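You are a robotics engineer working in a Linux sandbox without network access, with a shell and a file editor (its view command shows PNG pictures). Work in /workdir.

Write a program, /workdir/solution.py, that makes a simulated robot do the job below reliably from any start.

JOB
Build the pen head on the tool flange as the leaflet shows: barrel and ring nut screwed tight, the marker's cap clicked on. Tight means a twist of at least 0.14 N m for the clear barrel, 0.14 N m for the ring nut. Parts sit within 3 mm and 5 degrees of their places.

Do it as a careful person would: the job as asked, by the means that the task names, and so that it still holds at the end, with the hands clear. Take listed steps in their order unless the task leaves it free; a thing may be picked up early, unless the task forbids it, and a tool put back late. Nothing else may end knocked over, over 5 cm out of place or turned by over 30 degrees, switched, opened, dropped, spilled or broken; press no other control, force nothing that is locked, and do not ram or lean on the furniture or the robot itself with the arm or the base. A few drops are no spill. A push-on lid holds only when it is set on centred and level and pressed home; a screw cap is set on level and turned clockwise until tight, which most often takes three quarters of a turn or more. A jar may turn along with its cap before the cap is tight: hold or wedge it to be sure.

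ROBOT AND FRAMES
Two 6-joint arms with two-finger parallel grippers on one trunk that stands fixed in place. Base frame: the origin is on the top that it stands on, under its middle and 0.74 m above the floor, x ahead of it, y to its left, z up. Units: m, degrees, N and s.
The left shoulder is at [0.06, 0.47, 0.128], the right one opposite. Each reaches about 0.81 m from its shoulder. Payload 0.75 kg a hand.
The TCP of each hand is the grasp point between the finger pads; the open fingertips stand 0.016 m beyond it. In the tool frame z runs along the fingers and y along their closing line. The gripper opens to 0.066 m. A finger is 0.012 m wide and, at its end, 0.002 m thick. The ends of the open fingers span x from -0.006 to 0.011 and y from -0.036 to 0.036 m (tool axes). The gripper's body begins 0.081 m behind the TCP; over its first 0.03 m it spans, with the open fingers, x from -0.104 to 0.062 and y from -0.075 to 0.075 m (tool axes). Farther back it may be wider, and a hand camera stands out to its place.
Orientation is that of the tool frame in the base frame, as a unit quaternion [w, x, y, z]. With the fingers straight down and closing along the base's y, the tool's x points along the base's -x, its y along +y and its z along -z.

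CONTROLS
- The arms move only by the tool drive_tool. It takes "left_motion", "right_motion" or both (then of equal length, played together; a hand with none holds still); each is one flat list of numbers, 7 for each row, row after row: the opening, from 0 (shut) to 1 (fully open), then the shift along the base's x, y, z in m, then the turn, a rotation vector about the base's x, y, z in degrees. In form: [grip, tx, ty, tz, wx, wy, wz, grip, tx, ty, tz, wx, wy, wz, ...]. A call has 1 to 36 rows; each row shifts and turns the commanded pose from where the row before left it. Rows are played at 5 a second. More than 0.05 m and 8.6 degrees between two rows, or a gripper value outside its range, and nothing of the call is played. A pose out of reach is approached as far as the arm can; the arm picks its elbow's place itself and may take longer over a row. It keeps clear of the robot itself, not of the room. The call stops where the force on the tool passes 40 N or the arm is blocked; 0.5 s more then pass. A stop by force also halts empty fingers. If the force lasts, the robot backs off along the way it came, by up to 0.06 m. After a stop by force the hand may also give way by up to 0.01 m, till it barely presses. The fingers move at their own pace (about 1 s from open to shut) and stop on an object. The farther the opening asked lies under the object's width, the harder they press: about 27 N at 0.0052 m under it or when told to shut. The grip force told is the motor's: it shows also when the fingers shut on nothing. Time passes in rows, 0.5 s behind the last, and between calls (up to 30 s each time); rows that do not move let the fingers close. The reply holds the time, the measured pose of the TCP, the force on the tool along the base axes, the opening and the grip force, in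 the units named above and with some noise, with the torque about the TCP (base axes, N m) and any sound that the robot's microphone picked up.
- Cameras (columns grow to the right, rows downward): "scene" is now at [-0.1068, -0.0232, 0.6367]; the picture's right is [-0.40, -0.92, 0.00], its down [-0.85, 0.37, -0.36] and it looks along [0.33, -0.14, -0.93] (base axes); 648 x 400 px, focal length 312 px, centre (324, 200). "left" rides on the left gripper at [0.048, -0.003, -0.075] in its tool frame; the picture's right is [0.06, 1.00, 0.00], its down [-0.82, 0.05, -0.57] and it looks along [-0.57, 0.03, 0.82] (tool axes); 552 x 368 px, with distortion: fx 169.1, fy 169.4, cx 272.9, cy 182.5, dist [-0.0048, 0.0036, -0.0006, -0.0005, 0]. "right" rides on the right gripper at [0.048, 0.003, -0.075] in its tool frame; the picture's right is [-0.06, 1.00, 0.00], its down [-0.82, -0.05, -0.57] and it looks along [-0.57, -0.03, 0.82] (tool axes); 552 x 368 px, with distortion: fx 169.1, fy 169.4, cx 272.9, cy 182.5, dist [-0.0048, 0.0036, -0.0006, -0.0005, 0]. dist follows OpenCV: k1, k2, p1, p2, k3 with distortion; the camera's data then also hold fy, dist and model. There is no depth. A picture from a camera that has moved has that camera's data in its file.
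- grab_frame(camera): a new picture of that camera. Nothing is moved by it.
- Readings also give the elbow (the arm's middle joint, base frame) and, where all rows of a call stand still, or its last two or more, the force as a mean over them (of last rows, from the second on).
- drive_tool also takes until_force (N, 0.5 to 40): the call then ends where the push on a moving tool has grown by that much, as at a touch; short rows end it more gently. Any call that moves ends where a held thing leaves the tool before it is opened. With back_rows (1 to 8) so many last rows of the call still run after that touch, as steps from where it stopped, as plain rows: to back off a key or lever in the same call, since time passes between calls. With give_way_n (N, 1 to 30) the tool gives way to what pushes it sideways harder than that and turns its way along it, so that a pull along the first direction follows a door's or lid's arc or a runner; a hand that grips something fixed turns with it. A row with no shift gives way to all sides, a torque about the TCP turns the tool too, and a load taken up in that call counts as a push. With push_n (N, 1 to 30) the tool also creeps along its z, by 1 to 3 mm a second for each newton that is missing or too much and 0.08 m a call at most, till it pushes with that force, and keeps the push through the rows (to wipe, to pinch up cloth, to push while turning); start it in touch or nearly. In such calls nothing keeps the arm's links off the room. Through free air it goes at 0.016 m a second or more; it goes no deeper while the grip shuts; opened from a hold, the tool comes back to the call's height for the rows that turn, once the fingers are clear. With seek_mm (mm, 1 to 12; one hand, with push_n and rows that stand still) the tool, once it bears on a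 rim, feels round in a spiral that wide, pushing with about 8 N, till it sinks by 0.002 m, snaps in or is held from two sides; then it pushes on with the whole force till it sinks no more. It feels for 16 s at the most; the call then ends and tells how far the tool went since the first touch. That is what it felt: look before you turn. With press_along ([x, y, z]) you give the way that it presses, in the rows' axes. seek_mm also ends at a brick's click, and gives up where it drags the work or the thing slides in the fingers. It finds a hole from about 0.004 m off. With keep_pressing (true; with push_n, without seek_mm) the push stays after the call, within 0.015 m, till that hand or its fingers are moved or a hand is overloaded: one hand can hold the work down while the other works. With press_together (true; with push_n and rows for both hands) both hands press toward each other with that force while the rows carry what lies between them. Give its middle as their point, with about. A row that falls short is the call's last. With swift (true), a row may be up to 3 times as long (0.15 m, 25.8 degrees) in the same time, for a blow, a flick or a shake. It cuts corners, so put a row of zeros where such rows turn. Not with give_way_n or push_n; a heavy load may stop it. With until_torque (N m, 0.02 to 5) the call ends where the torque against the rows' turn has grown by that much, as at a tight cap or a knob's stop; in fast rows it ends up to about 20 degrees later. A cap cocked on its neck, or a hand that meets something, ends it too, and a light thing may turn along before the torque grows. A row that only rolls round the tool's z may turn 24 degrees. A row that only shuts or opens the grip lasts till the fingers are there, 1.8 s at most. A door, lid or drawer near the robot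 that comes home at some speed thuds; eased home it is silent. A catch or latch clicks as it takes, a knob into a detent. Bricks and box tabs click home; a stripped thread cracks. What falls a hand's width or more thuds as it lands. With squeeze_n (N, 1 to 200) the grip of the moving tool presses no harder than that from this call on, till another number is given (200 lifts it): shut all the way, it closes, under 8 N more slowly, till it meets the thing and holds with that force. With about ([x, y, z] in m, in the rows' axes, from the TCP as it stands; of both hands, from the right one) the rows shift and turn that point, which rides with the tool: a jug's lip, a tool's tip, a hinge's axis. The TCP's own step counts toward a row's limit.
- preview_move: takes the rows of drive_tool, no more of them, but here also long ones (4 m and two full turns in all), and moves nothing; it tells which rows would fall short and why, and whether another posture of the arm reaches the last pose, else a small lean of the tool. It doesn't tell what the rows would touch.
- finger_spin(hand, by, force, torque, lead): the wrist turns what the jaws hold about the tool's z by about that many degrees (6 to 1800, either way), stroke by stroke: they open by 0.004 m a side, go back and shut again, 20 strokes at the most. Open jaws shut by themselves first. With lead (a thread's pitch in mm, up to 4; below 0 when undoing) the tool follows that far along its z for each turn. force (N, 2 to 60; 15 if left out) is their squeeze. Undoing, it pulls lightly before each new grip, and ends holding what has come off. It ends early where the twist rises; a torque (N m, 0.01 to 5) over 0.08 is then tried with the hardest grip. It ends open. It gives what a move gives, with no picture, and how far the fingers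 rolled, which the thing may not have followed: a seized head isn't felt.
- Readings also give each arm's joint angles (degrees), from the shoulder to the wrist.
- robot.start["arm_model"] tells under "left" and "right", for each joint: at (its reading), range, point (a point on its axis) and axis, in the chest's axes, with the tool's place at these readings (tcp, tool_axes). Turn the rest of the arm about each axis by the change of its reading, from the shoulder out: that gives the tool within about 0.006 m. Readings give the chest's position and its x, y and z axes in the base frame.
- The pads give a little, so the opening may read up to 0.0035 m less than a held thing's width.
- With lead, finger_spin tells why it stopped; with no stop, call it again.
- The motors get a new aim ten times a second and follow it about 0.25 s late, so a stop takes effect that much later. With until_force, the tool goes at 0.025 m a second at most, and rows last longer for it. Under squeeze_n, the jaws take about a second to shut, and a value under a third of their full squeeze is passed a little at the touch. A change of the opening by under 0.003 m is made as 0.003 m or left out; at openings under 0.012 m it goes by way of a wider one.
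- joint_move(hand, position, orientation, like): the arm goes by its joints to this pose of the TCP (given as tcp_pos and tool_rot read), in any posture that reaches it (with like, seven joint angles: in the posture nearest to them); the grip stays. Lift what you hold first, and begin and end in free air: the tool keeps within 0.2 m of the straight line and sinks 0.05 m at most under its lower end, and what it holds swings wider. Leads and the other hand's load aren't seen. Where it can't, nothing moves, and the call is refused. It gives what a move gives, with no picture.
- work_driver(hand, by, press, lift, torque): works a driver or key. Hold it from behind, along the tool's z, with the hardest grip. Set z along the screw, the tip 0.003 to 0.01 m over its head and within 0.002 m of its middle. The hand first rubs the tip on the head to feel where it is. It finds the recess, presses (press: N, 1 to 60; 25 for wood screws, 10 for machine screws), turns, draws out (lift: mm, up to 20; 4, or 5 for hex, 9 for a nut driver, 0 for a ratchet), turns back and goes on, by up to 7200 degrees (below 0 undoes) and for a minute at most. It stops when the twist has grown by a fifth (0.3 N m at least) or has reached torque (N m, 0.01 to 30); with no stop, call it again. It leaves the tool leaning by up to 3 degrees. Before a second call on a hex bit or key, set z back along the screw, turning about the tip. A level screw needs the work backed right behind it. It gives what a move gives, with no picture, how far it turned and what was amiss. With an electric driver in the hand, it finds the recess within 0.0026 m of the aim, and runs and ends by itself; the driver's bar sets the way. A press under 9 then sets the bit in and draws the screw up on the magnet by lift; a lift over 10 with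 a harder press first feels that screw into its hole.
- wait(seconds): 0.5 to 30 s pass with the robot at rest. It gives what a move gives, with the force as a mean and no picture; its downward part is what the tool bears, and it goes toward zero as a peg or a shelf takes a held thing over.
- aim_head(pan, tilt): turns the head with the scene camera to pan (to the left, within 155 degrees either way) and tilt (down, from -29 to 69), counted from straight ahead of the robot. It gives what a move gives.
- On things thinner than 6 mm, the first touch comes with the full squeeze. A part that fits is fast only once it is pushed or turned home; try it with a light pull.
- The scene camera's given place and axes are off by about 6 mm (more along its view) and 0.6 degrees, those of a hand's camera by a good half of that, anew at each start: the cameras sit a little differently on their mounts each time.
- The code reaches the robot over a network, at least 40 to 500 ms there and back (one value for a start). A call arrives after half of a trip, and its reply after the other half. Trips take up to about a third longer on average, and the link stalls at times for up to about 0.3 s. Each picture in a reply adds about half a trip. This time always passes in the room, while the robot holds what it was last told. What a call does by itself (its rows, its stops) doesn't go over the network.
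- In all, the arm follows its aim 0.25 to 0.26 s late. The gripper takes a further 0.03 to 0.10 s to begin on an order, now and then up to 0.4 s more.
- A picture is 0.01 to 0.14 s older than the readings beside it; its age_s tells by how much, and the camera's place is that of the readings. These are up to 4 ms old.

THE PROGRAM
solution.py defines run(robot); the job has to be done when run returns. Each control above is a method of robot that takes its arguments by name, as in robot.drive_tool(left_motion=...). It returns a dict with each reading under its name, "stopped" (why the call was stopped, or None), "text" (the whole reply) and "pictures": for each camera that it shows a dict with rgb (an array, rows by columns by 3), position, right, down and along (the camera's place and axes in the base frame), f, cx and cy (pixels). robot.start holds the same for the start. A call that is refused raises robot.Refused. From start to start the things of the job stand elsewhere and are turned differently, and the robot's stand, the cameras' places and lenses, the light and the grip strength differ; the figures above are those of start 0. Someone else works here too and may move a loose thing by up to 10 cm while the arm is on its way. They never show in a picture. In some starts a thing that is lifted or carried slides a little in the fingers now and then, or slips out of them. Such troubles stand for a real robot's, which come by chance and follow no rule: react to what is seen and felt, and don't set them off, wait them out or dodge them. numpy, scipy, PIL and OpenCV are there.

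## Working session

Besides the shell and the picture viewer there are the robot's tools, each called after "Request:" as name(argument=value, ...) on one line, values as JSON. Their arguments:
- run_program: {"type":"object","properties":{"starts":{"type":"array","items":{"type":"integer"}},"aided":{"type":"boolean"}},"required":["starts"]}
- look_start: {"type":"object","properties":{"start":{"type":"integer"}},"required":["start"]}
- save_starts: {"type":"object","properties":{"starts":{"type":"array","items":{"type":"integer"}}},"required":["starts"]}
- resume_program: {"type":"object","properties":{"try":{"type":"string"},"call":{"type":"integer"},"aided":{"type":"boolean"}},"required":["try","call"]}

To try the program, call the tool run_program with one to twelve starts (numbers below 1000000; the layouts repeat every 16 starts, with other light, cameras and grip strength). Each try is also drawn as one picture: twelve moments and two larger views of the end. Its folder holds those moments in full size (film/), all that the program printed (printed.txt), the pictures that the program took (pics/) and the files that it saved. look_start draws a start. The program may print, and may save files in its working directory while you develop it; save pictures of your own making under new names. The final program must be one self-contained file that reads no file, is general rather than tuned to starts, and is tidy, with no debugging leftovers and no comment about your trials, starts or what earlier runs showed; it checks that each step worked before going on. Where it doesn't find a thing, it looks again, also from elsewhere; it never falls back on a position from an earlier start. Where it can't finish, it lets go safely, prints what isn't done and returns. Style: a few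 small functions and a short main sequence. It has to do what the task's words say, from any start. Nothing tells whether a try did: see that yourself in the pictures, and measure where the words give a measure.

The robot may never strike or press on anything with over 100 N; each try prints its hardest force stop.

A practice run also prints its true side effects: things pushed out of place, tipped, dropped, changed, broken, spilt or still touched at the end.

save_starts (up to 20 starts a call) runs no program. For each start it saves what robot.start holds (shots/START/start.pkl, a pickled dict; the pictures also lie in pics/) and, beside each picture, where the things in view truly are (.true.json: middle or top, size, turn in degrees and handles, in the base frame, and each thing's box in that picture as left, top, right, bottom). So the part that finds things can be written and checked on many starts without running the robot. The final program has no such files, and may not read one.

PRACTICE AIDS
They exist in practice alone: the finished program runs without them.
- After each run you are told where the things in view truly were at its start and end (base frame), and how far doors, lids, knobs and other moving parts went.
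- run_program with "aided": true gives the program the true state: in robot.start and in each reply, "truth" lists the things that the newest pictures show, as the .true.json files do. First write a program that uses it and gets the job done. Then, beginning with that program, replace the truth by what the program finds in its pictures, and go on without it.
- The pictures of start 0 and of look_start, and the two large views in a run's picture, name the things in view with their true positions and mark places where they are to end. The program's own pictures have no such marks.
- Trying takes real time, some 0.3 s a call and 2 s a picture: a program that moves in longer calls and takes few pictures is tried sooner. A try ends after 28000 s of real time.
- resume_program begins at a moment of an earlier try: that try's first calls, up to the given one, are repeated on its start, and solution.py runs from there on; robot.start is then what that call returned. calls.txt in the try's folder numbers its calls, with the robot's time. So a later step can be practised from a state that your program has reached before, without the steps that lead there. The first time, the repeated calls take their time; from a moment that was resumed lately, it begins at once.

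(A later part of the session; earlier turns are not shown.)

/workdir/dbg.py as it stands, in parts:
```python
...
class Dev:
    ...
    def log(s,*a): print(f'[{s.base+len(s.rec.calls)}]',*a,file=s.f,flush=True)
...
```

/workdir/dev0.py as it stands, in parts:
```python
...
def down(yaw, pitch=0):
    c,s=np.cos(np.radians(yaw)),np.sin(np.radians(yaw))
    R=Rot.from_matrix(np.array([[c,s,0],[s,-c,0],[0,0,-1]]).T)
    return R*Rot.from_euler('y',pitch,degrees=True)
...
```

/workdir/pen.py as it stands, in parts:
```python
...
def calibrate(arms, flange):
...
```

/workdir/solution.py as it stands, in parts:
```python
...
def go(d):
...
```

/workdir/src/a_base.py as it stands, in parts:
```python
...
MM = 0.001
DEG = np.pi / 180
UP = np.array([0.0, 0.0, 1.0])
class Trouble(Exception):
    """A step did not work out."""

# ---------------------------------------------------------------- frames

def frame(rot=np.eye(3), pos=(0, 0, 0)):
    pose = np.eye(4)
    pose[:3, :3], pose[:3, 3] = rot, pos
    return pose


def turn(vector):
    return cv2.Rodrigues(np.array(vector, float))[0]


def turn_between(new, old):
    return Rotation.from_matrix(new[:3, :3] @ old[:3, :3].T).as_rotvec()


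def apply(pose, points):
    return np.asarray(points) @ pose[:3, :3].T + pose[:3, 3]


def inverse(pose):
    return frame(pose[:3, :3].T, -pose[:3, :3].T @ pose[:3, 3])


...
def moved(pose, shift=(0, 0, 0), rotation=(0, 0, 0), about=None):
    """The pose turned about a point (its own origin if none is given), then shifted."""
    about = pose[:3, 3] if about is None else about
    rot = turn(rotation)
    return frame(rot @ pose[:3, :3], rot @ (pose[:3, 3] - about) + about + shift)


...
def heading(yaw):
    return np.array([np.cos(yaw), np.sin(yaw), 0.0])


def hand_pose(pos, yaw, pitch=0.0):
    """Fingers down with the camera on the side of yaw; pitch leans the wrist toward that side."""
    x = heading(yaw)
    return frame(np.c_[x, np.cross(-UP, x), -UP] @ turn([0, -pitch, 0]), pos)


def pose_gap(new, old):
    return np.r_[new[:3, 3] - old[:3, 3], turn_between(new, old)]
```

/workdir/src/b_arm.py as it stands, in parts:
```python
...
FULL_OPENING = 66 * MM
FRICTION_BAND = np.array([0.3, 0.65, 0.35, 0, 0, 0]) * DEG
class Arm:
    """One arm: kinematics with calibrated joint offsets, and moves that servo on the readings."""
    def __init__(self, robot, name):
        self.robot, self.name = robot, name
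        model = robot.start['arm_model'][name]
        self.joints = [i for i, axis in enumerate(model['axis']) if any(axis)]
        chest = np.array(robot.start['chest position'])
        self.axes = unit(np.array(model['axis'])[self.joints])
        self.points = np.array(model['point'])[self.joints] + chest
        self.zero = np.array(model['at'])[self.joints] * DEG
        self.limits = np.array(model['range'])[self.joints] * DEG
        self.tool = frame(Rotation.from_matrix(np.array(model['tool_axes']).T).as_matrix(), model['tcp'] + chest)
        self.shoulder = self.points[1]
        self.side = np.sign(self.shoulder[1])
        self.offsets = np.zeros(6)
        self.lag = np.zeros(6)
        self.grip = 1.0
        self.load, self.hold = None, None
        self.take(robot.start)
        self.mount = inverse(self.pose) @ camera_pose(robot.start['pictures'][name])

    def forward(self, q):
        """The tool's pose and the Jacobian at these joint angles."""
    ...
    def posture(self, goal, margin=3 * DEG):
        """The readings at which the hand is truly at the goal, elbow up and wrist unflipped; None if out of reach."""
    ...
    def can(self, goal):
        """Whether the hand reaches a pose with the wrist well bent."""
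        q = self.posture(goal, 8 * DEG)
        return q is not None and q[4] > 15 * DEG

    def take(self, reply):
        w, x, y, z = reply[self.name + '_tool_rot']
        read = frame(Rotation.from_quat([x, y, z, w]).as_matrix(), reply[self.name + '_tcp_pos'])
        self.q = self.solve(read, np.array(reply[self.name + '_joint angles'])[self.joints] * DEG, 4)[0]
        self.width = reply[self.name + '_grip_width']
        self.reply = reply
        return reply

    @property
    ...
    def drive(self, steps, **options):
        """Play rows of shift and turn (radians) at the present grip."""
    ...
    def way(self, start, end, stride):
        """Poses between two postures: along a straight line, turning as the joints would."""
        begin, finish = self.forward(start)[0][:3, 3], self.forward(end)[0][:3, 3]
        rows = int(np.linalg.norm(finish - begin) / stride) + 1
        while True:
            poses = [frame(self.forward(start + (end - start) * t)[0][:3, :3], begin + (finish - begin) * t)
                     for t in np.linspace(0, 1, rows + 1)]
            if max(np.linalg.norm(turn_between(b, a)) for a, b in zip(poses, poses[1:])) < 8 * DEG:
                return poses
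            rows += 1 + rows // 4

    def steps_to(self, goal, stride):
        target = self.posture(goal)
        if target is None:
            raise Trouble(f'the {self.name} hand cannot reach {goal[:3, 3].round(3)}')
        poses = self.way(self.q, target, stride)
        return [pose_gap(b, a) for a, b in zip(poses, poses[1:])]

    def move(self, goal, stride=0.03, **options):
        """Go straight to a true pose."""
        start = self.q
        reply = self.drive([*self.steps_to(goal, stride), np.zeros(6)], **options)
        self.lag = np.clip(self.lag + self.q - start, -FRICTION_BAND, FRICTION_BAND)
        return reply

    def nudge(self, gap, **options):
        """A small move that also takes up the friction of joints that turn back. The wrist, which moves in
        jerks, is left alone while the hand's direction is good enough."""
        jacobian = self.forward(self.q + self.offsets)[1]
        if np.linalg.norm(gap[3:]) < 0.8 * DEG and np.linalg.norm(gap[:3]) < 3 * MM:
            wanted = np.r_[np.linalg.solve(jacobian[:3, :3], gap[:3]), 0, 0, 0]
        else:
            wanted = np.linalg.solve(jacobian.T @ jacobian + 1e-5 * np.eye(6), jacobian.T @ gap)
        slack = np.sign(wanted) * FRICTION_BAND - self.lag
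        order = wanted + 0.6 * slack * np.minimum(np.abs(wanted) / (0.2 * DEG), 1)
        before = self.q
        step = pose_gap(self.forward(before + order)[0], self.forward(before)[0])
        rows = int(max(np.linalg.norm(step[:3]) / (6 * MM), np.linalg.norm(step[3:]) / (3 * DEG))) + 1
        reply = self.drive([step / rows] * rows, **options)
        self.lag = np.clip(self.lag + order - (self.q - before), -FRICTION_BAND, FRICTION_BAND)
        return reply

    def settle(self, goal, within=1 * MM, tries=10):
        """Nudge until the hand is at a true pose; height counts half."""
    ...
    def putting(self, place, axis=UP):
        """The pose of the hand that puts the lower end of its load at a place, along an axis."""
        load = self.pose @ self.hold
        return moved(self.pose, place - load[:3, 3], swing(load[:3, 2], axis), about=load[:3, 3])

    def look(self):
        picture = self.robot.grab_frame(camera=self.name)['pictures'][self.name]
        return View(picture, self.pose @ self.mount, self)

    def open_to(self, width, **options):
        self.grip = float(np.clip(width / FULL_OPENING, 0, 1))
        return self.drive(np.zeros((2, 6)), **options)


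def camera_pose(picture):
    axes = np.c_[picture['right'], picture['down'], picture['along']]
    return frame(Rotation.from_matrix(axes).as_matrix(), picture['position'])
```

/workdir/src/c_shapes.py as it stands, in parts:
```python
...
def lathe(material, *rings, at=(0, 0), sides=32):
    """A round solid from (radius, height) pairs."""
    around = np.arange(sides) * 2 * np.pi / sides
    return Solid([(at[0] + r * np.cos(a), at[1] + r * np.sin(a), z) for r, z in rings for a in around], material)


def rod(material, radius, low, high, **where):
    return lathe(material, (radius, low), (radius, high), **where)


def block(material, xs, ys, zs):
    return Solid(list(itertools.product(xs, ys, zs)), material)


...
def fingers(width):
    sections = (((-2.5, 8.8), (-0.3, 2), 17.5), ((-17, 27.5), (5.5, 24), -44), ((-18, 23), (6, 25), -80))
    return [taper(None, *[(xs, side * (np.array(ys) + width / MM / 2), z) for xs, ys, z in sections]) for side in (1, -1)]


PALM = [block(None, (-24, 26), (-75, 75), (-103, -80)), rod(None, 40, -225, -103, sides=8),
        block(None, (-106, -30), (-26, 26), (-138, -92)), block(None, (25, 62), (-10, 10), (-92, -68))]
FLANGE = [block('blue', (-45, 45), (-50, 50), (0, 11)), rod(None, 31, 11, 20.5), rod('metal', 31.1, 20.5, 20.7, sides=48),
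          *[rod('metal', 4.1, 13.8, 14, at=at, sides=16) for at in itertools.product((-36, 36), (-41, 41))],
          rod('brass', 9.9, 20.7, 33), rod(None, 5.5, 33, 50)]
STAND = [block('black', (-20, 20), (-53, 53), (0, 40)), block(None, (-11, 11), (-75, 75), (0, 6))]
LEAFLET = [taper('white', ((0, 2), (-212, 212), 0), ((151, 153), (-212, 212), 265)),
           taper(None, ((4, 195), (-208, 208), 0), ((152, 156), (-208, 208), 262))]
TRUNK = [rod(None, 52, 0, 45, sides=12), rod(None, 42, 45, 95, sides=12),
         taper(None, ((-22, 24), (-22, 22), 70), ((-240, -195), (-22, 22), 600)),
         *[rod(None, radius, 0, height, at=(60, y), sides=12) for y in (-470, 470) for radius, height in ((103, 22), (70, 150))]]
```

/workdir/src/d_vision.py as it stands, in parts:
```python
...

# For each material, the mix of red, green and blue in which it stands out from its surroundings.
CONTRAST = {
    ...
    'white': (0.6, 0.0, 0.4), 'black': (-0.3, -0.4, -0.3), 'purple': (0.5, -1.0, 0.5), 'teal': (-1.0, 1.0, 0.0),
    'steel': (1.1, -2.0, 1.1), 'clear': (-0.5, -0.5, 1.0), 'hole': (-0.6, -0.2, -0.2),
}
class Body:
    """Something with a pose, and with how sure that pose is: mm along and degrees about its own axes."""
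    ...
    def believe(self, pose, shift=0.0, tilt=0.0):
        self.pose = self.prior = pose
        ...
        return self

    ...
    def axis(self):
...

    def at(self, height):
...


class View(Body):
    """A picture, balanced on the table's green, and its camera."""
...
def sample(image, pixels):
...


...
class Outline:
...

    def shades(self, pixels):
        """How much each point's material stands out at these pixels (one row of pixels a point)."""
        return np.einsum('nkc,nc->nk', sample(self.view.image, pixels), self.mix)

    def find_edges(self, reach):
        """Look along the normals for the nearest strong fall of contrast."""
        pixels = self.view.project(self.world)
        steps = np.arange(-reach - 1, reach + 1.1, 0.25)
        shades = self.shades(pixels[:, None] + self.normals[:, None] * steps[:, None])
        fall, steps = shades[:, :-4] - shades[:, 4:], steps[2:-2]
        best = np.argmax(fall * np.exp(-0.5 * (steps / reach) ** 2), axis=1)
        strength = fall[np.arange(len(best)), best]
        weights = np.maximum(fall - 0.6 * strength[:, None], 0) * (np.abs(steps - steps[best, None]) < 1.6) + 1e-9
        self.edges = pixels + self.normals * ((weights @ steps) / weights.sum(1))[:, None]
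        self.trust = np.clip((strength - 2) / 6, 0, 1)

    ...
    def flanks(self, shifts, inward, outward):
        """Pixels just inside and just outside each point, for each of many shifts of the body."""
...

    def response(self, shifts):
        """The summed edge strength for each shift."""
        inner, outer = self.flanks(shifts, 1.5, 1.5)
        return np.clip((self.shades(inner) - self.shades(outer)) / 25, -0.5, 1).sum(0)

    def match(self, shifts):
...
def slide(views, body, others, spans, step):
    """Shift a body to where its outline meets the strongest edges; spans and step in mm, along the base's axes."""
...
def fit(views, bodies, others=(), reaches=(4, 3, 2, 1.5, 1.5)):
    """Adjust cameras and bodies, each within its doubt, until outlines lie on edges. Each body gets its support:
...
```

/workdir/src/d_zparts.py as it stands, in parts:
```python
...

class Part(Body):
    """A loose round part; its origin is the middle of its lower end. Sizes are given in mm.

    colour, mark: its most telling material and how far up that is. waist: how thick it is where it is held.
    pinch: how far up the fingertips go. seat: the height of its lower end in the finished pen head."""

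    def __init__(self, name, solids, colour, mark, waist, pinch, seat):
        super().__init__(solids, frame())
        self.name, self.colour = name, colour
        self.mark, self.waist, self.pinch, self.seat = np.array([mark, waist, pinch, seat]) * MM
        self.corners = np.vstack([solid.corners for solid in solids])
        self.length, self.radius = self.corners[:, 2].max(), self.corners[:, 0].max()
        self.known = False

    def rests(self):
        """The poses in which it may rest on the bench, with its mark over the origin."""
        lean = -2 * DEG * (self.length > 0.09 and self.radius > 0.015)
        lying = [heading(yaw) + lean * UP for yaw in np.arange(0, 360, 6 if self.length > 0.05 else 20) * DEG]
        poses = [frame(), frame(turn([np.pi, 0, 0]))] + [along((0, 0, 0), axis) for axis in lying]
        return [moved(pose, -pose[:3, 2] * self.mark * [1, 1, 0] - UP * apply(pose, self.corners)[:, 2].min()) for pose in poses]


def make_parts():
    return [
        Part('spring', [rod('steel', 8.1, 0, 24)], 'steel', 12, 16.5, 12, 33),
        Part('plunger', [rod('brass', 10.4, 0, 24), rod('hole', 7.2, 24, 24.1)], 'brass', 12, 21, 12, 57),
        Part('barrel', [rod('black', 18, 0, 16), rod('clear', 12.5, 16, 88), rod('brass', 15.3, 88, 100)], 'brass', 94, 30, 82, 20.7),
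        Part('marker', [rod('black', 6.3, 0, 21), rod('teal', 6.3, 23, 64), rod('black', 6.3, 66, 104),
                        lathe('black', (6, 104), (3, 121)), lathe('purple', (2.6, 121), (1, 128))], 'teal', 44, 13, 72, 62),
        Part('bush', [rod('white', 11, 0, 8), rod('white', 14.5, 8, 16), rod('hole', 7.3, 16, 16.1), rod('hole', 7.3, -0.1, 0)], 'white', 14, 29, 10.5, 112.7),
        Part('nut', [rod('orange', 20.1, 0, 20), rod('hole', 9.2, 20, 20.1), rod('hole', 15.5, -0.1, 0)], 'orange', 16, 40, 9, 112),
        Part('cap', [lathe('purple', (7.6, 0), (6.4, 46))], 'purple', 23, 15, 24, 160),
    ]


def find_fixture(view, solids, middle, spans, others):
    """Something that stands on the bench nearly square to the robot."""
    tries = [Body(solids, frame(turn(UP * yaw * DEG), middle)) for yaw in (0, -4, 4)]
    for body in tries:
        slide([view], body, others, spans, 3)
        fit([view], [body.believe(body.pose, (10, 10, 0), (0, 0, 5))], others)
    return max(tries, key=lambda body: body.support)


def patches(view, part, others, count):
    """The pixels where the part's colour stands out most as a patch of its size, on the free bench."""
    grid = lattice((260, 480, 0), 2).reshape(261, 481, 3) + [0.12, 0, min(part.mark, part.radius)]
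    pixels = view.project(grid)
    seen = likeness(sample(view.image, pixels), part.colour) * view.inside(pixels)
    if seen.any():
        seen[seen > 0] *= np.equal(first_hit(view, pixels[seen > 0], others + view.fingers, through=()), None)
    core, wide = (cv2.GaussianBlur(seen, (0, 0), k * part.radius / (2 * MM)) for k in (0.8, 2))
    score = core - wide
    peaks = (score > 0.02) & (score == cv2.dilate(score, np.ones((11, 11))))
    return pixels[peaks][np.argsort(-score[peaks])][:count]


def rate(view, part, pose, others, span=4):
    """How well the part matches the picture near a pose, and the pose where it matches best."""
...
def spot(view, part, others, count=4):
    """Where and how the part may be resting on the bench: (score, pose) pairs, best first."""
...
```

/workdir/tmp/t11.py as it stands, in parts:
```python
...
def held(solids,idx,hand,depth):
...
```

```bash
cd /workdir && mkdir -p old && cp -r src old/src_ctx2 && python3 - <<'EOF'
import re
def sub(path,a,b):
    s=open(path).read(); assert a in s,(path,a); open(path,'w').write(s.replace(a,b,1))
# shapes
sub('src/c_shapes.py',"""FLANGE = [block('blue', (-45, 45), (-50, 50), (0, 11)), rod(None, 31, 11, 20.5), rod('metal', 31.1, 20.5, 20.7, sides=48),
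          *[rod('metal', 4.1, 13.8, 14, at=at, sides=16) for at in itertools.product((-36, 36), (-41, 41))],
          rod('brass', 9.9, 20.7, 33), rod(None, 5.5, 33, 50)]""",
"""FLANGE = [block('blue', (-45, 45), (-50, 50), (0, 12.2)), rod(None, 31, 12.2, 21.8), rod('metal', 31.1, 21.8, 22, sides=48),
          *[rod('metal', 4.1, 15, 15.2, at=at, sides=16) for at in itertools.product((-36, 36), (-41, 41))],
          rod('brass', 9.9, 22, 33.5), rod(None, 5.5, 33.5, 52)]""")
# vision
sub('src/d_vision.py',"""# For each material, the mix of red, green and blue in which it stands out from its surroundings.""",
"""# For each material, the mix of red, green and blue in which it stands out; with none, any change of colour counts.""")
sub('src/d_vision.py',"""    'steel': (1.1, -2.0, 1.1), 'clear': (-0.5, -0.5, 1.0), 'hole': (-0.6, -0.2, -0.2),""","""    'clear': (-0.5, -0.5, 1.0), 'steel': (0.0, 0.0, 0.0), 'hole': (0.0, 0.0, 0.0),""")
sub('src/d_vision.py','''    def shades(self, pixels):
        """How much each point's material stands out at these pixels (one row of pixels a point)."""
        return np.einsum('nkc,nc->nk', sample(self.view.image, pixels), self.mix)
''','''    def shades(self, pixels, outside):
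        """How much each point's material stands out at these pixels (one row of them a point) from the outside."""
        change = sample(self.view.image, pixels) - sample(self.view.image, outside)
        any_change = 50 * np.tanh(np.linalg.norm(change - 0.6 * change.mean(-1, keepdims=True), axis=-1) / 50)
        return np.where(self.mix.any(1, keepdims=True), np.einsum('nkc,nc->nk', change, self.mix), any_change)
''')
sub('src/d_vision.py','''        shades = self.shades(pixels[:, None] + self.normals[:, None] * steps[:, None])
''','''        across = pixels[:, None] + self.normals[:, None] * steps[:, None]
        shades = self.shades(across, across[:, -1:])
''')
sub('src/d_vision.py','''        inner, outer = self.flanks(shifts, 1.5, 1.5)
        return np.clip((self.shades(inner) - self.shades(outer)) / 25, -0.5, 1).sum(0)
''','''        return np.clip(self.shades(*self.flanks(shifts, 1.5, 1.5)) / 25, -0.5, 1).sum(0)
''')
# arm
sub('src/b_arm.py','''        self.load, self.hold = None, None
''','''        self.load, self.hold = None, None
        self.heard = ''
''')
sub('src/b_arm.py','''        self.width = reply[self.name + '_grip_width']
        self.reply = reply
        return reply
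''','''        self.width, self.torque = reply[self.name + '_grip_width'], reply[self.name + '_moment'][2]
        self.heard += str(reply.get('heard', ''))
        self.reply = reply
        if self.load and self.width < self.load.waist / 2:
            part, self.load = self.load, None
            part.known = False
            raise Trouble(f'the {part.name} slipped out of the fingers')
        return reply
''')
sub('src/b_arm.py','''    def steps_to(self, goal, stride):
        target = self.posture(goal)
        if target is None:
            raise Trouble(f'the {self.name} hand cannot reach {goal[:3, 3].round(3)}')
        poses = self.way(self.q, target, stride)
        return [pose_gap(b, a) for a, b in zip(poses, poses[1:])]

    def move(self, goal, stride=0.03, **options):
        """Go straight to a true pose."""
        start = self.q
        reply = self.drive([*self.steps_to(goal, stride), np.zeros(6)], **options)
        self.lag = np.clip(self.lag + self.q - start, -FRICTION_BAND, FRICTION_BAND)
        return reply
''','''    def move(self, *goals, stride=0.03, **options):
        """Go through true poses, straight from each to the next."""
        postures = [self.q, *map(self.posture, goals)]
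        if any(q is None for q in postures):
            raise Trouble(f'the {self.name} hand cannot reach {goals[-1][:3, 3].round(3)}')
        poses = [self.forward(self.q)[0]] + [pose for a, b in pairs(postures) for pose in self.way(a, b, stride)[1:]]
        reply = self.drive([pose_gap(b, a) for a, b in pairs(poses)] + [np.zeros(6)] * 2, **options)
        self.lag = np.clip(self.lag + self.q - postures[0], -FRICTION_BAND, FRICTION_BAND)
        return reply
''')
sub('src/b_arm.py',"for a, b in zip(poses, poses[1:])) < 8 * DEG","for a, b in pairs(poses)) < 8 * DEG")
sub('src/b_arm.py','''        self.lag = np.clip(self.lag + order - (self.q - before), -FRICTION_BAND, FRICTION_BAND)
        return reply
''','''        went = self.q - before
        self.lag = np.clip(self.lag + order + 2 * went * (np.abs(went) > 0.1 * DEG), -FRICTION_BAND, FRICTION_BAND)
        return reply
''')
sub('src/a_base.py','''# ---------------------------------------------------------------- frames
''','''def pairs(items):
    return zip(items, items[1:])


# ---------------------------------------------------------------- frames
''')
s=open('src/d_zparts.py').read()
a=s.index('class Part'); b=s.index('    def rests')
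s=s[:a]+'''class Part(Body):
    """A loose round part; its origin is the middle of its lower end. Sizes are given in mm.

    colour, mark: its most telling material and how far up that is. waist: how thick it is where it is held.
    pinch: how far up the fingertips go. gates: the heights at which its lower end passes over or into something
    on its way down. rest: the height at which it then stops. seat: its height once it is screwed or pressed home."""

    def __init__(self, name, solids, colour, mark, waist, pinch, gates, rest, seat=None):
        super().__init__(solids, frame())
        self.name, self.colour, self.gates = name, colour, np.array(gates) * MM
        self.mark, self.waist, self.pinch, self.rest, self.seat = np.array([mark, waist, pinch, rest, seat or rest]) * MM
        self.corners = np.vstack([solid.corners for solid in solids])
        self.length, self.radius = self.corners[:, 2].max(), self.corners[:, 0].max()
        self.known, self.ruled_out = False, []

'''+s[b:]
a=s.index('def make_parts'); b=s.index('def find_fixture')
s=s[:a]+'''def make_parts():
    """The parts, in the order of the leaflet."""
    return [
        Part('spring', [rod('steel', 8.1, 0, 24)],
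             'steel', mark=12, waist=16.5, pinch=12, gates=[52], rest=32),
        Part('plunger', [lathe('brass', (9.6, 0), (10.4, 1), (10.4, 24)), rod('hole', 7.2, 24, 24.1)],
             'brass', mark=12, waist=21, pinch=12, gates=[56], rest=56),
        Part('barrel', [rod('black', 18, 0, 16), rod('clear', 12.5, 16, 88), rod('brass', 15.1, 88, 100)],
             'brass', mark=94, waist=30, pinch=82, gates=[80, 33], rest=26.5, seat=22),
        Part('marker', [rod('black', 6.3, 0, 21), rod('teal', 6.3, 23, 64), rod('black', 6.3, 66, 104),
                        lathe('black', (6, 104), (3, 121)), lathe('purple', (2.6, 121), (1, 128))],
             'teal', mark=44, waist=13, pinch=72, gates=[122, 80], rest=62),
        Part('bush', [rod('white', 11, 0, 8), rod('white', 14.5, 8, 16), rod('hole', 7.3, 16, 16.1), rod('hole', 7.3, -0.1, 0)],
             'white', mark=14, waist=29, pinch=10.5, gates=[190, 122], rest=114),
        Part('nut', [rod('orange', 20.1, 0, 20), rod('hole', 9.2, 20, 20.1), rod('hole', 15.5, -0.1, 0)],
             'orange', mark=16, waist=40, pinch=9, gates=[190, 130], rest=119, seat=114.5),
        Part('cap', [lathe('purple', (7.6, 0), (6.4, 46))],
             'purple', mark=23, waist=15, pinch=24, gates=[190], rest=157, seat=156),
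    ]


'''+s[b:]
s=s.replace("score = core - wide","score = core - 1.5 * wide")
open('src/d_zparts.py','w').write(s)
EOF
cat > src/f_bench.py <<'EOF'


# ---------------------------------------------------------------- the bench

def fill(xs, ys, zs, pitch=15):
    return np.array(list(itertools.product(*[np.linspace(a, b, int((b - a) / pitch) + 2) for a, b in (xs, ys, zs)]))) * MM


PALM_POINTS = np.vstack([fill(*np.c_[solid.corners.min(0), solid.corners.max(0)] / MM) for solid in PALM])
PALM_POINTS = PALM_POINTS[(PALM_POINTS[:, 2] > -0.14) | (np.hypot(*PALM_POINTS[:, :2].T) < 0.043)]


def finger_points(width):
    ends = np.array([solid.corners.reshape(3, 4, 3) for solid in fingers(width)])
    return np.vstack([np.linspace(ends[:, k], ends[:, k + 1], count).reshape(-1, 3) for k, count in ((0, 12), (1, 4))])


def distance(points, bodies):
    """How far each point is at least from all of these bodies."""
    nearest = np.full(len(points), np.inf)
    for body in bodies:
        local = apply(inverse(body.pose), points)
        for solid in body.solids:
            nearest = np.minimum(nearest, (local @ solid.faces[:, :3].T + solid.faces[:, 3]).max(1))
    return nearest


def raised(pose, height):
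    return moved(pose, UP * max(height - pose[2, 3], 0))


def apart(a, b):
    """The distance between two places, seen from above."""
    return np.linalg.norm((a - b)[:2])


class Bench:
    """The two arms and what is known to be around them."""

    def __init__(self, robot):
        self.robot = robot
        self.arms = [Arm(robot, 'left'), Arm(robot, 'right')]
        self.parts = {part.name: part for part in make_parts()}
        self.fixtures = [Body(TRUNK, frame())]
        self.flange, self.head_mount = None, frame()
        self.built, self.racked = [], []

    def other(self, arm):
        return self.arms[arm is self.arms[0]]

    def holder(self, part):
        return next((arm for arm in self.arms if arm.load is part), None)

    def hand(self, arm, pose=None):
        return Body(PALM + fingers(arm.width), arm.pose if pose is None else pose)

    def things(self, *without):
        for arm in self.arms:
            if arm.load:
                arm.load.pose = arm.pose @ arm.hold
        return [body for body in self.fixtures + [part for part in self.parts.values() if part.known] if body not in without]

    def overview(self):
        picture = self.robot.grab_frame(camera='scene')['pictures']['scene']
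        return View(picture, camera_pose(picture) @ self.head_mount)

    def room(self, arm, poses, bodies, width=None, floor=-1.0):
        """The least room left around the hand and its load at these poses; the palm needs more than the fingers."""
        near = finger_points(arm.width if width is None else width)
        if arm.load:
            near = np.vstack([near, apply(arm.hold, arm.load.corners[::4])])
        needs = np.r_[np.zeros(len(near)), np.full(len(PALM_POINTS), 8 * MM)]
        clouds = [apply(pose, np.vstack([near, PALM_POINTS])) for pose in poses]
        return min((np.minimum(distance(cloud, bodies), cloud[:, 2] - floor) - needs).min() for cloud in clouds)

    def route_room(self, arm, route, bodies):
        postures = [arm.q] + [arm.posture(pose) for pose in route]
        if any(q is None for q in postures):
            return -np.inf
        poses = [pose for a, b in pairs(postures) for pose in arm.way(a + arm.offsets, b + arm.offsets, 0.02)]
        return self.room(arm, poses, bodies, floor=0.02)

    def travel(self, arm, goal):
        """Go to a pose by the shortest of a few routes that keeps clear of everything."""
        start, bodies = arm.pose, self.things(arm.load) + [self.hand(self.other(arm))]
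        enough = min(25 * MM, self.room(arm, [start, goal], bodies, floor=0.02) - 2 * MM)
        routes = [[goal]]
        for height in (0.14, 0.19, 0.23, 0.27):
            up, over = raised(start, height), raised(goal, height)
            hub = hand_pose([0.15, arm.side * 0.25, max(up[2, 3], over[2, 3])], arm.side * 90 * DEG)
            routes += [[up, over, goal], [up, hub, over, goal]]
        rooms = []
        for route in routes:
            rooms.append(self.route_room(arm, route, bodies))
            if rooms[-1] >= enough:
                break
        if max(rooms) < min(enough, 0):
            raise Trouble(f'no free way for the {arm.name} hand')
        for pose in routes[np.argmax(rooms)]:
            if np.abs(pose_gap(pose, arm.pose)).max() > 5 * MM and arm.move(pose)['stopped']:
                raise Trouble(f'the {arm.name} hand was stopped on its way')

    def park(self, *arms):
        for arm in arms:
            goal = hand_pose([0.17, arm.side * 0.33, 0.28], arm.side * 140 * DEG)
            if np.linalg.norm(goal[:3, 3] - arm.pose[:3, 3]) > 0.03:
                self.travel(arm, goal)

    def survey(self):
        """Find the fixtures, and calibrate the arms and the head's camera on them."""
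        for arm in self.arms:
            arm.move(raised(moved(arm.pose, [-0.03, 0, 0]), 0.28))
        self.park(*self.arms)
        view = self.overview()
        self.flange = find_fixture(view, FLANGE, (0.14, 0, 0), (100, 160, 0), self.fixtures)
        if self.flange.support < 0.4:
            raise Trouble('the flange is not in sight')
        stand = find_fixture(view, STAND, (0.14, -0.2, 0), (100, 120, 0), [self.flange, *self.fixtures])
        leaflet = find_fixture(view, LEAFLET, (0.25, 0, 0), (90, 150, 0), [self.flange, stand, *self.fixtures])
        given, seen_at = view.pose, self.flange.place
        calibrate(self.arms, self.flange)
        for body in (stand, leaflet):
            body.believe(moved(body.pose, self.flange.place - seen_at), (10, 10, 0), (0, 0, 3))
        view.believe(moved(given, self.flange.place - seen_at), 10, 0.7)
        fit([view], [self.flange, stand, leaflet], self.fixtures, reaches=(6, 5, 4, 3, 2, 1.5))
        self.head_mount = inverse(given) @ view.pose
        self.fixtures += [self.flange, stand, leaflet]
        for name, slot in (('marker', (0, 0.03, 0.004)), ('cap', (0, -0.03, 0.034))):
            self.parts[name].pose, self.parts[name].known = frame(pos=apply(stand.pose, slot)), True
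            self.racked.append(self.parts[name])

    def find(self, view, part):
        """Look for a loose part in a picture, leaving out places where a close look showed that it is not."""
        for score, pose in spot(view, part, self.things(part), 6):
            if score > 0.6 and all(apart(pose[:3, 3], place) > 0.015 for place in part.ruled_out):
                part.pose, part.known = pose, True
                return True
        return False

    def locate(self, wanted):
        """Update where the loose parts are; if the head does not see the wanted one, search with the hands."""
        self.park(*self.arms)
        view = self.overview()
        loose = [part for part in self.parts.values() if part not in self.built + self.racked]
        for part in sorted(loose, key=lambda part: -part.radius):
            part.known = self.find(view, part)
        for arm in self.arms:
            for x, aside, yaw in ((0.03, 0.3, 180), (0.2, 0.28, 135), (0.12, 0.1, 90), (0.0, 0.15, 90)):
                if wanted.known:
                    return
                self.travel(arm, hand_pose([x, arm.side * aside, 0.22], arm.side * yaw * DEG))
                self.find(arm.look(), wanted)
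            self.park(arm)
        if not wanted.known:
            wanted.ruled_out = []
            raise Trouble(f'the {wanted.name} is nowhere to be seen')
EOF
cat > src/g_hands.py <<'EOF'


# ---------------------------------------------------------------- picking

PAD_MIDDLE = 2 * MM
FINGERTIP = 17 * MM
PLAY = 14 * MM


def end_grasp(part, yaw):
    """The hand's pose, in the part's frame, for holding it from its upper end."""
    return hand_pose(UP * (part.pinch + FINGERTIP) - heading(yaw) * PAD_MIDDLE, yaw)


def grasps(part):
    if part.axis[2] > 0.9:
        beside_clip = (-30, -15, 0, 15, 30, 150, 165, 180, 195, 210)
        yaws = beside_clip if part.name == 'cap' else range(0, 360, 15)
        return [frame(pos=part.place) @ end_grasp(part, yaw * DEG) for yaw in yaws]
    middle, yaw = part.at(part.length / 2), np.arctan2(part.axis[1], part.axis[0])
    place = np.r_[middle[:2], max(middle[2] - 6 * MM, 2 * MM) + FINGERTIP]
    return [hand_pose(place - heading(way) * PAD_MIDDLE, way) for way in (yaw, yaw + np.pi)]


def over(grasp, part, clearance=30 * MM):
    """The pose straight above a grasp in which the fingertips are clear of the part."""
    return raised(grasp, apply(part.pose, part.corners)[:, 2].max() + FINGERTIP + clearance)


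def choose_grasp(bench, part, arms):
    """The arm and pose with the most room and the least turn of the wrist."""
    options = []
    for arm, grasp in itertools.product(arms, grasps(part)):
        q = arm.posture(grasp)
        if q is not None and arm.posture(over(grasp, part)) is not None:
            room = bench.room(arm, [grasp, over(grasp, part)], bench.things(part), part.waist + PLAY)
            reach = np.linalg.norm(grasp[:3, 3] - arm.shoulder)
            options.append((min(room, 20 * MM) - 2 * MM * abs(q[5]) - 0.03 * reach, room, arm, grasp))
    if not options:
        raise Trouble(f'the {part.name} is out of reach')
    return max(options, key=lambda option: option[0])[2:]


def refine(bench, arm, part):
    """Find a resting part in a hand's picture; returns how far it is from where it was thought to be."""
    view, others, before = arm.look(), bench.things(part), part.at(part.length / 2)
    if part in bench.racked:
        slide([view], part, others, (12, 12, 0), 1)
    else:
        found = spot(view, part, others, 3) + [rate(view, part, part.pose, others, 6)]
        score, pose = max(found, key=lambda pair: pair[0])
        if score < 0.4:
            part.ruled_out.append(part.place)
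            raise Trouble(f'the {part.name} is not where it was seen')
        part.pose = pose
    upright = abs(part.axis[2]) > 0.9
    fit([view], [part.believe(part.pose, (3, 3, 1) if upright else 2, 0.1 if upright else (4, 4, 0))], others)
    if part in bench.racked and part.support < 0.3:
        bench.racked.remove(part)
        raise Trouble(f'the {part.name} is not in its stand')
    return apart(part.at(part.length / 2), before)


def glide(arm, goal, stride, patience=8 * MM):
    """Move up or down in short steps, steering back to the vertical through a pose at each.
    Returns False, with the push taken off again, if the hand falls behind because something stops it."""
    owed = 0.0
    for _ in range(80):
        gap, height = pose_gap(goal, arm.pose), arm.pose[2, 3]
        if abs(gap[2]) < 1.5 * MM:
            return True
        gap[2] = np.clip(gap[2], -stride, stride)
        arm.nudge(gap)
        behind = gap[2] - (arm.pose[2, 3] - height)
        owed = owed + behind if behind / gap[2] > 0.5 else 0.0
        if abs(owed) > patience:
            arm.drive([np.r_[-UP * owed * 0.7, 0, 0, 0]])
            break
    return False


def close_on(arm, part, squeeze=200):
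    arm.open_to(0, squeeze_n=squeeze)
    if not -8 * MM < arm.width - part.waist < 3 * MM:
        raise Trouble(f'the fingers missed the {part.name}')


def pick(bench, part):
    arm, grasp = choose_grasp(bench, part, bench.arms)
    arm.open_to(part.waist + PLAY)
    bench.travel(arm, over(grasp, part))
    refine(bench, arm, part)
    for _ in range(3):
        grasp = choose_grasp(bench, part, [arm])[1]
        bench.travel(arm, over(grasp, part))
        arm.settle(over(grasp, part, 8 * MM), 1.5 * MM)
        if refine(bench, arm, part) < 4 * MM:
            break
    grasp = min(grasps(part), key=lambda pose: np.linalg.norm(turn_between(pose, arm.pose)))
    arm.settle(over(grasp, part, 6 * MM), 1.5 * MM)
    if not glide(arm, grasp, 6 * MM) and arm.pose[2, 3] > grasp[2, 3] + 4 * MM:
        raise Trouble(f'the fingers were stopped above the {part.name}')
    arm.settle(grasp, 0.8 * MM, 6)
    close_on(arm, part)
    arm.load, arm.hold = part, inverse(arm.pose) @ part.pose
    arm.hold[1, 3] -= apply(arm.hold, UP * part.pinch)[1]
    bench.racked = [other for other in bench.racked if other is not part]
    part.ruled_out = []
    glide(arm, moved(grasp, UP * 45 * MM), 12 * MM, 20 * MM)
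    return arm


def choose_meeting(bench, giver):
    """Where the giving hand shows the upper end of its load, and how the other hand takes that end."""
    part, taker, bodies, options = giver.load, bench.other(giver), bench.things(giver.load), []
    for aside, roll in itertools.product((0.09, 0.04), np.arange(0, 360, 15) * DEG):
        give = hand_pose(bench.flange.place + [0.02, aside, 0.21], giver.side * 90 * DEG, 45 * DEG) @ frame(turn(UP * roll))
        shown = give @ giver.hold
        if shown[2, 2] < 0.6 or not giver.can(give):
            continue
        for yaw in np.arange(0, 360, 30) * DEG:
            take = shown @ end_grasp(part, yaw)
            poses = [take, moved(take, shown[:3, 2] * 0.05)]
            if all(map(taker.can, poses)):
                room = min(bench.room(taker, poses, bodies + [bench.hand(giver, give)], part.waist + PLAY),
                           bench.room(giver, [give], bodies))
                turned = abs(taker.posture(take)[5])
                options.append((min(room, 15 * MM) + 0.005 * shown[2, 2] + 0.02 * aside - 0.002 * turned, give, yaw))
    if not options:
        raise Trouble(f'no way to hand the {part.name} over')
    return max(options, key=lambda option: option[0])[1:]


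def measure_offered(bench, giver):
    """Look with both hands at a part that is held out; update how it is held, as the taking hand sees it."""
    part, views = giver.load, [bench.other(giver).look(), giver.look()]
    hands = [bench.hand(arm) for arm in bench.arms]
    part.pose = giver.pose @ giver.hold
    fit(views[1:], [part.believe(part.pose, 2, (3, 3, 0))], hands, reaches=(6, 4, 3, 2))
    before = part.place
    slide(views[:1], part, hands, (6, 6, 6), 1)
    views[1].believe(moved(views[1].pose, part.place - before), 3, 1)
    fit(views, [part.believe(part.pose, 3, (3, 3, 0))], hands)
    giver.hold = inverse(giver.pose) @ part.pose


def hand_over(bench, giver):
    """Pass a part that was picked up lying to the other hand, which holds it from its upper end."""
    part, taker = giver.load, bench.other(giver)
    give, yaw = choose_meeting(bench, giver)
    taker.open_to(part.waist + PLAY)
    bench.travel(giver, give)

    def take(short):
        return giver.pose @ giver.hold @ frame(pos=UP * short) @ end_grasp(part, yaw)

    bench.travel(taker, take(0.05))
    for short in (0.05, 0.03):
        taker.settle(take(short), 1.5 * MM)
        measure_offered(bench, giver)
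    taker.settle(take(0.025), 1.5 * MM)
    taker.move(take(0), stride=8 * MM)
    taker.settle(take(0), 0.8 * MM)
    close_on(taker, part)
    taker.load, taker.hold, giver.load = part, inverse(taker.pose) @ giver.pose @ giver.hold, None
    giver.open_to(part.waist + 2 * PLAY)
    giver.move(giver.pose @ frame(pos=-0.07 * UP), stride=15 * MM)
    bench.park(giver)
    return taker


def fetch(bench, part):
    """The arm that holds the part from its upper end, after whatever it takes to get there."""
    arm = bench.holder(part)
    if arm is None:
        bench.locate(part)
        arm = pick(bench, part)
    return arm if arm.hold[2, 2] < -0.7 else hand_over(bench, arm)
EOF
cat > src/h_build.py <<'EOF'


# ---------------------------------------------------------------- setting parts in

def choose_stance(bench, arm, hover, seat):
    """The holding hand's poses with its load's lower end at the hover place and at the seat."""
    now = np.arctan2(arm.pose[1, 0], arm.pose[0, 0])
    for yaw in (150, 180, 135, 210, 30, 0):
        poses = [moved(arm.putting(place), rotation=UP * (arm.side * yaw * DEG - now), about=place) for place in (hover, seat)]
        if all(arm.posture(pose) is not None for pose in poses) and bench.room(arm, poses[:1], bench.things(arm.load)) > 0:
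            return poses
    raise Trouble(f'no room to set the {arm.load.name} in')


def watch(bench, helper, place, poses):
    """Bring a hand's camera to the side of a place, clear of the other hand at these poses."""
    arm, options = bench.other(helper), []
    bodies = bench.things(arm.load) + [bench.hand(arm, pose) for pose in poses]
    for bearing, away, above in itertools.product((90, 75, 105, 60, 120), (0.09, 0.11, 0.13, 0.15), (0.03, 0.06, 0.09)):
        bearing = helper.side * bearing * DEG
        pose = hand_pose(place + heading(bearing) * away + UP * above, bearing, 35 * DEG)
        if helper.can(pose):
            room = bench.room(helper, [pose], bodies, FULL_OPENING, floor=0.04)
            options.append((3 * min(room, 15 * MM) - away - 0.2 * abs(above - 0.06) - 0.02 * abs(np.cos(bearing)), room, pose))
    best = max(options, key=lambda option: option[0], default=(0, -1))
    if best[1] < 0:
        raise Trouble('no place from which to watch')
    if helper.grip < 1:
        helper.open_to(FULL_OPENING)
    bench.travel(helper, best[2])


def measure(bench, part, span):
    """Look with both hands at a part that is over the flange, within a span in mm of where it is thought to be."""
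    views = [arm.look() for arm in bench.arms]
    for view in views:
        view.believe(view.pose, 0.7, 0.4)
    others = bench.things(part, bench.flange) + [bench.hand(arm) for arm in bench.arms]
    fit(views, [bench.flange], [part, *others], reaches=(3, 2))
    slide(views, part, [bench.flange, *others], (span, span, span), 1)
    part.believe(part.pose, 2, (3, 3, 0) if part.length > 0.04 else (0.2, 0.2, 0))
    fit(views, [part, bench.flange], others, reaches=(3, 2, 1.5, 1.5))
    arm = bench.holder(part)
    if arm:
        arm.hold = inverse(arm.pose) @ part.pose


def line_up(bench, arm, place):
    """Hold the load's lower end at a place, by eye."""
    for _ in range(3):
        arm.settle(arm.putting(place), 0.6 * MM, 8)
        measure(bench, arm.load, 3)
        if apart(arm.load.place, place) < 0.9 * MM:
            break


def pass_gate(bench, arm, gate, below):
    """Lower the load from just over a gate down to a height; where it catches, try again a little to the side."""
    for aside in [np.zeros(3)] * 2 + [heading(yaw * DEG) * 1.5 * MM for yaw in (0, 180, 90, 270)]:
        glide(arm, arm.putting(gate + aside + UP * 5 * MM), 8 * MM)
        line_up(bench, arm, gate + aside + UP * 4 * MM)
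        glide(arm, arm.putting(np.r_[(gate + aside)[:2], below - 4 * MM]), 4 * MM, 7 * MM)
        if (arm.pose @ arm.hold)[2, 3] < below + 3.5 * MM:
            return
    raise Trouble(f'the {arm.load.name} does not go in')


def set_in(bench, arm):
    """Carry the load over the flange and lower it until it rests in its place."""
    part, gates = arm.load, [bench.flange.at(height) for height in arm.load.gates]
    if part.name == 'bush':
        gates[0] = bench.built[-1].at(bench.built[-1].length)
    poses = choose_stance(bench, arm, gates[0] + UP * 15 * MM, bench.flange.at(part.seat))
    bench.travel(arm, poses[0])
    watch(bench, bench.other(arm), gates[0] + UP * 15 * MM, poses)
    measure(bench, part, 6)
    for gate in gates:
        pass_gate(bench, arm, gate, part.rest if gate is gates[-1] else gate[2] - 10 * MM)


def let_go(arm, part):
    if arm.load:
        part.pose, arm.load = arm.pose @ arm.hold, None
    arm.open_to(part.waist + PLAY)


def rise(bench, arm, part):
    """Lift the open hand off a part that has been set in."""
    top = max(body.at(body.length)[2] for body in [part, *bench.built])
    glide(arm, raised(arm.pose, top + FINGERTIP + 15 * MM), 15 * MM, 25 * MM)


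def is_seated(bench, part):
    part.pose = frame(pos=bench.flange.at(part.seat))
    measure(bench, part, 6)
    return part.support > 0.3 and np.linalg.norm(part.place - bench.flange.at(part.seat)) < 3.5 * MM


# ---------------------------------------------------------------- fastening

STROKE = 165 * DEG
TIGHT = 0.14
THREAD_PITCH = 1.5 * MM


def twist(arm, part, angle, **options):
    """Turn the hand clockwise about the part's axis; returns how far it turned."""
    start, count = arm.q[5], int(abs(angle) / (40 * DEG)) + 1
    turns = np.arange(1, count + 1) * angle / count
    arm.move(*[moved(arm.pose, rotation=-UP * turned, about=part.place) for turned in turns], **options)
    return arm.q[5] - start


def regrip(arm, part):
    """Take hold of a part on its thread with the wrist wound back, and so lightly that the thread cannot strip."""
    let_go(arm, part)
    for yaw in np.arange(300, 180, -20) * DEG:
        grasp = part.pose @ end_grasp(part, yaw)
        q = arm.posture(grasp)
        if q is not None and q[5] + STROKE + 40 * DEG < arm.limits[5, 1]:
            break
    twist(arm, part, q[5] - arm.q[5])
    arm.settle(grasp, 1.2 * MM, 6)
    close_on(arm, part, 0.8 / part.waist)


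def tighten(arm, part, friction):
    """Turn on in small steps to the thread's stop; returns the highest twist that the part bore."""
    most = 0.0
    for _ in range(8):
        twist(arm, part, 4 * DEG)
        most = max(most, arm.torque - friction)
        if most > 2.2 * TIGHT:
            break
    return most


def screw(bench, arm, part):
    bench.park(bench.other(arm))
    let_go(arm, part)
    turned, frictions = 0.0, [0.1]
    for _ in range(12):
        part.pose = frame(pos=bench.flange.at(max(part.rest - THREAD_PITCH * turned / (2 * np.pi), part.seat)))
        regrip(arm, part)
        turned += twist(arm, part, STROKE, until_torque=0.12)
        if not arm.reply['stopped']:
            frictions.append(arm.torque)
        elif tighten(arm, part, np.median(frictions)) > 1.2 * TIGHT:
            return
    raise Trouble(f'the {part.name} does not get tight')


def push_until_snap(arm):
    """Push down in short steps until the snap is heard or the hand has given way; returns whether it was."""
    start = arm.pose
    for _ in range(10):
        if 'snap' in arm.heard or arm.pose[2, 3] < start[2, 3] - 6 * MM or arm.reply[arm.name + '_force'][2] > 30:
            break
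        gap = pose_gap(start, arm.pose)
        arm.nudge(np.r_[gap[:2], -3 * MM, gap[3:]])
    arm.drive([np.r_[UP * 6 * MM, 0, 0, 0]])
    return 'snap' in arm.heard


def click(bench, arm, part):
    """Press the cap home while holding it; if the fingers slide first, press on its top with their tips."""
    if push_until_snap(arm):
        return
    let_go(arm, part)
    part.pose = frame(pos=bench.flange.at(part.rest))
    rise(bench, arm, part)
    arm.open_to(0)
    touch = hand_pose(part.at(part.length + FINGERTIP), arm.side * 150 * DEG) @ frame(pos=(-3 * MM, 0, 0))
    arm.settle(moved(touch, UP * 6 * MM), 0.6 * MM)
    glide(arm, moved(touch, -UP * 4 * MM), 4 * MM, 7 * MM)
    pressed = push_until_snap(arm)
    rise(bench, arm, part)
    if not pressed:
        raise Trouble('the cap does not click on')


# ---------------------------------------------------------------- the job

def add(bench, part):
    """One step of the leaflet."""
    arm = fetch(bench, part)
    arm.heard = ''
    set_in(bench, arm)
    if part.name in ('barrel', 'nut'):
        screw(bench, arm, part)
    if part.name == 'cap':
        click(bench, arm, part)
    let_go(arm, part)
    rise(bench, arm, part)
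    if part.name in ('barrel', 'nut'):
        watch(bench, bench.other(arm), part.at(part.length), [arm.pose])
    if not is_seated(bench, part):
        raise Trouble(f'the {part.name} does not sit right')
    bench.built.append(part)
    bench.park(bench.other(arm), arm)


def back_off(bench):
    """Draw both hands back from whatever they were at, and park the empty ones."""
    for arm in sorted(bench.arms, key=lambda arm: arm.load is not None):
        if not arm.load:
            arm.open_to(max(arm.width + PLAY, 0.04))
        if arm.pose[2, 2] < -0.95:
            glide(arm, raised(arm.pose, 0.22), 15 * MM, 25 * MM)
        elif not arm.load:
            arm.move(arm.pose @ frame(pos=-0.04 * UP), stride=15 * MM)
    bench.park(*[arm for arm in bench.arms if not arm.load])


def insist(bench, part, attempts=5):
    for attempt in range(attempts):
        try:
            if attempt:
                back_off(bench)
            return add(bench, part)
        except (Trouble, bench.robot.Refused) as trouble:
            print(f'{part.name}: {trouble}')
    raise Trouble(f'the {part.name} could not be fitted')


def run(robot):
    bench = Bench(robot)
    try:
        bench.survey()
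        for part in bench.parts.values():
            insist(bench, part)
        print('The pen head is built.')
    except (Trouble, robot.Refused) as trouble:
        print(f'Stopped: {trouble}. Not fitted:', ', '.join(name for name, part in bench.parts.items() if part not in bench.built))
EOF
sh build.sh; python3 -c "import pen"; cat tmp/ovs.py tmp/mont.py
```

```text
import sys; sys.path[:0]=['/workdir']
from dbg import *
d=last(sys.argv[1]); fs=[f'{d}/ov/{int(k):03d}.png' for k in sys.argv[2:]] or sorted(glob.glob(d+'/ov/*.png'))
T=[im[:,k:k+300] for f in fs for im in [cv2.imread(f)] for k in range(0,im.shape[1],300)]
mont(T,'/workdir/tmp/m.png',6)
import sys, cv2, numpy as np
def mont(files,out,cols=2,scale=1):
    ims=[cv2.imread(f) if isinstance(f,str) else f for f in files]
    H=max(i.shape[0] for i in ims); W=max(i.shape[1] for i in ims)
    res=[]
    for f,i in zip(files,ims):
        c=np.zeros((H,W,3),np.uint8); c[:i.shape[0],:i.shape[1]]=i
        if isinstance(f,str): cv2.putText(c,f.split('/')[-1],(3,14),0,0.5,(0,255,255),1)
        res.append(c)
    while len(res)%cols: res.append(np.zeros((H,W,3),np.uint8))
    m=np.vstack([np.hstack(res[k:k+cols]) for k in range(0,len(res),cols)])
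    if scale!=1: m=cv2.resize(m,None,fx=scale,fy=scale,interpolation=cv2.INTER_CUBIC if scale>1 else cv2.INTER_AREA)
    cv2.imwrite(out,m)
if __name__=='__main__': mont(sys.argv[3:],'/workdir/tmp/m.png',int(sys.argv[1]),float(sys.argv[2]))
```

```bash
cd /workdir && python3 - <<'EOF'
import sys; sys.path.insert(0,'/workdir')
from dbg import *
L=pickle.load(open('runs/017_start12/log.pkl','rb'))
for n,k,r,t in L['calls']:
    if n=='grab_frame': print({a:b for a,b in r.items() if a!='truth'}); break
print([k for k in L['pics'][0]['pic']])
print(open('runs/017_start12/calls.txt').read()[-600:])
EOF
du -sh runs; df -h /workdir | tail -1
```

```text
{'stopped': None, 'text': 'taken', 'taken': ''}
['position', 'right', 'down', 'along', 'f', 'cx', 'cy', 'fy', 'dist', 'model', 'age_s', 'rgb']
l
872 939.1 s grab_frame
873 940.0 s drive_tool
874 940.2 s grab_frame
875 941.1 s drive_tool
876 941.2 s grab_frame
877 942.1 s drive_tool
878 942.2 s grab_frame
879 943.1 s drive_tool
880 943.3 s grab_frame
881 944.2 s drive_tool
882 944.3 s grab_frame
883 945.2 s drive_tool
884 945.3 s grab_frame
885 946.2 s drive_tool
886 946.5 s grab_frame
887 947.4 s drive_tool
888 947.8 s grab_frame
889 948.7 s drive_tool
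890 948.8 s grab_frame
891 949.7 s drive_tool
892 949.8 s grab_frame
893 950.7 s drive_tool
894 950.9 s grab_frame
895 951.8 s drive_tool
896 951.9 s grab_frame
897 952.1 s grab_frame

573M	runs
/dev/vda        252G  2.0G   80G   3% /
```

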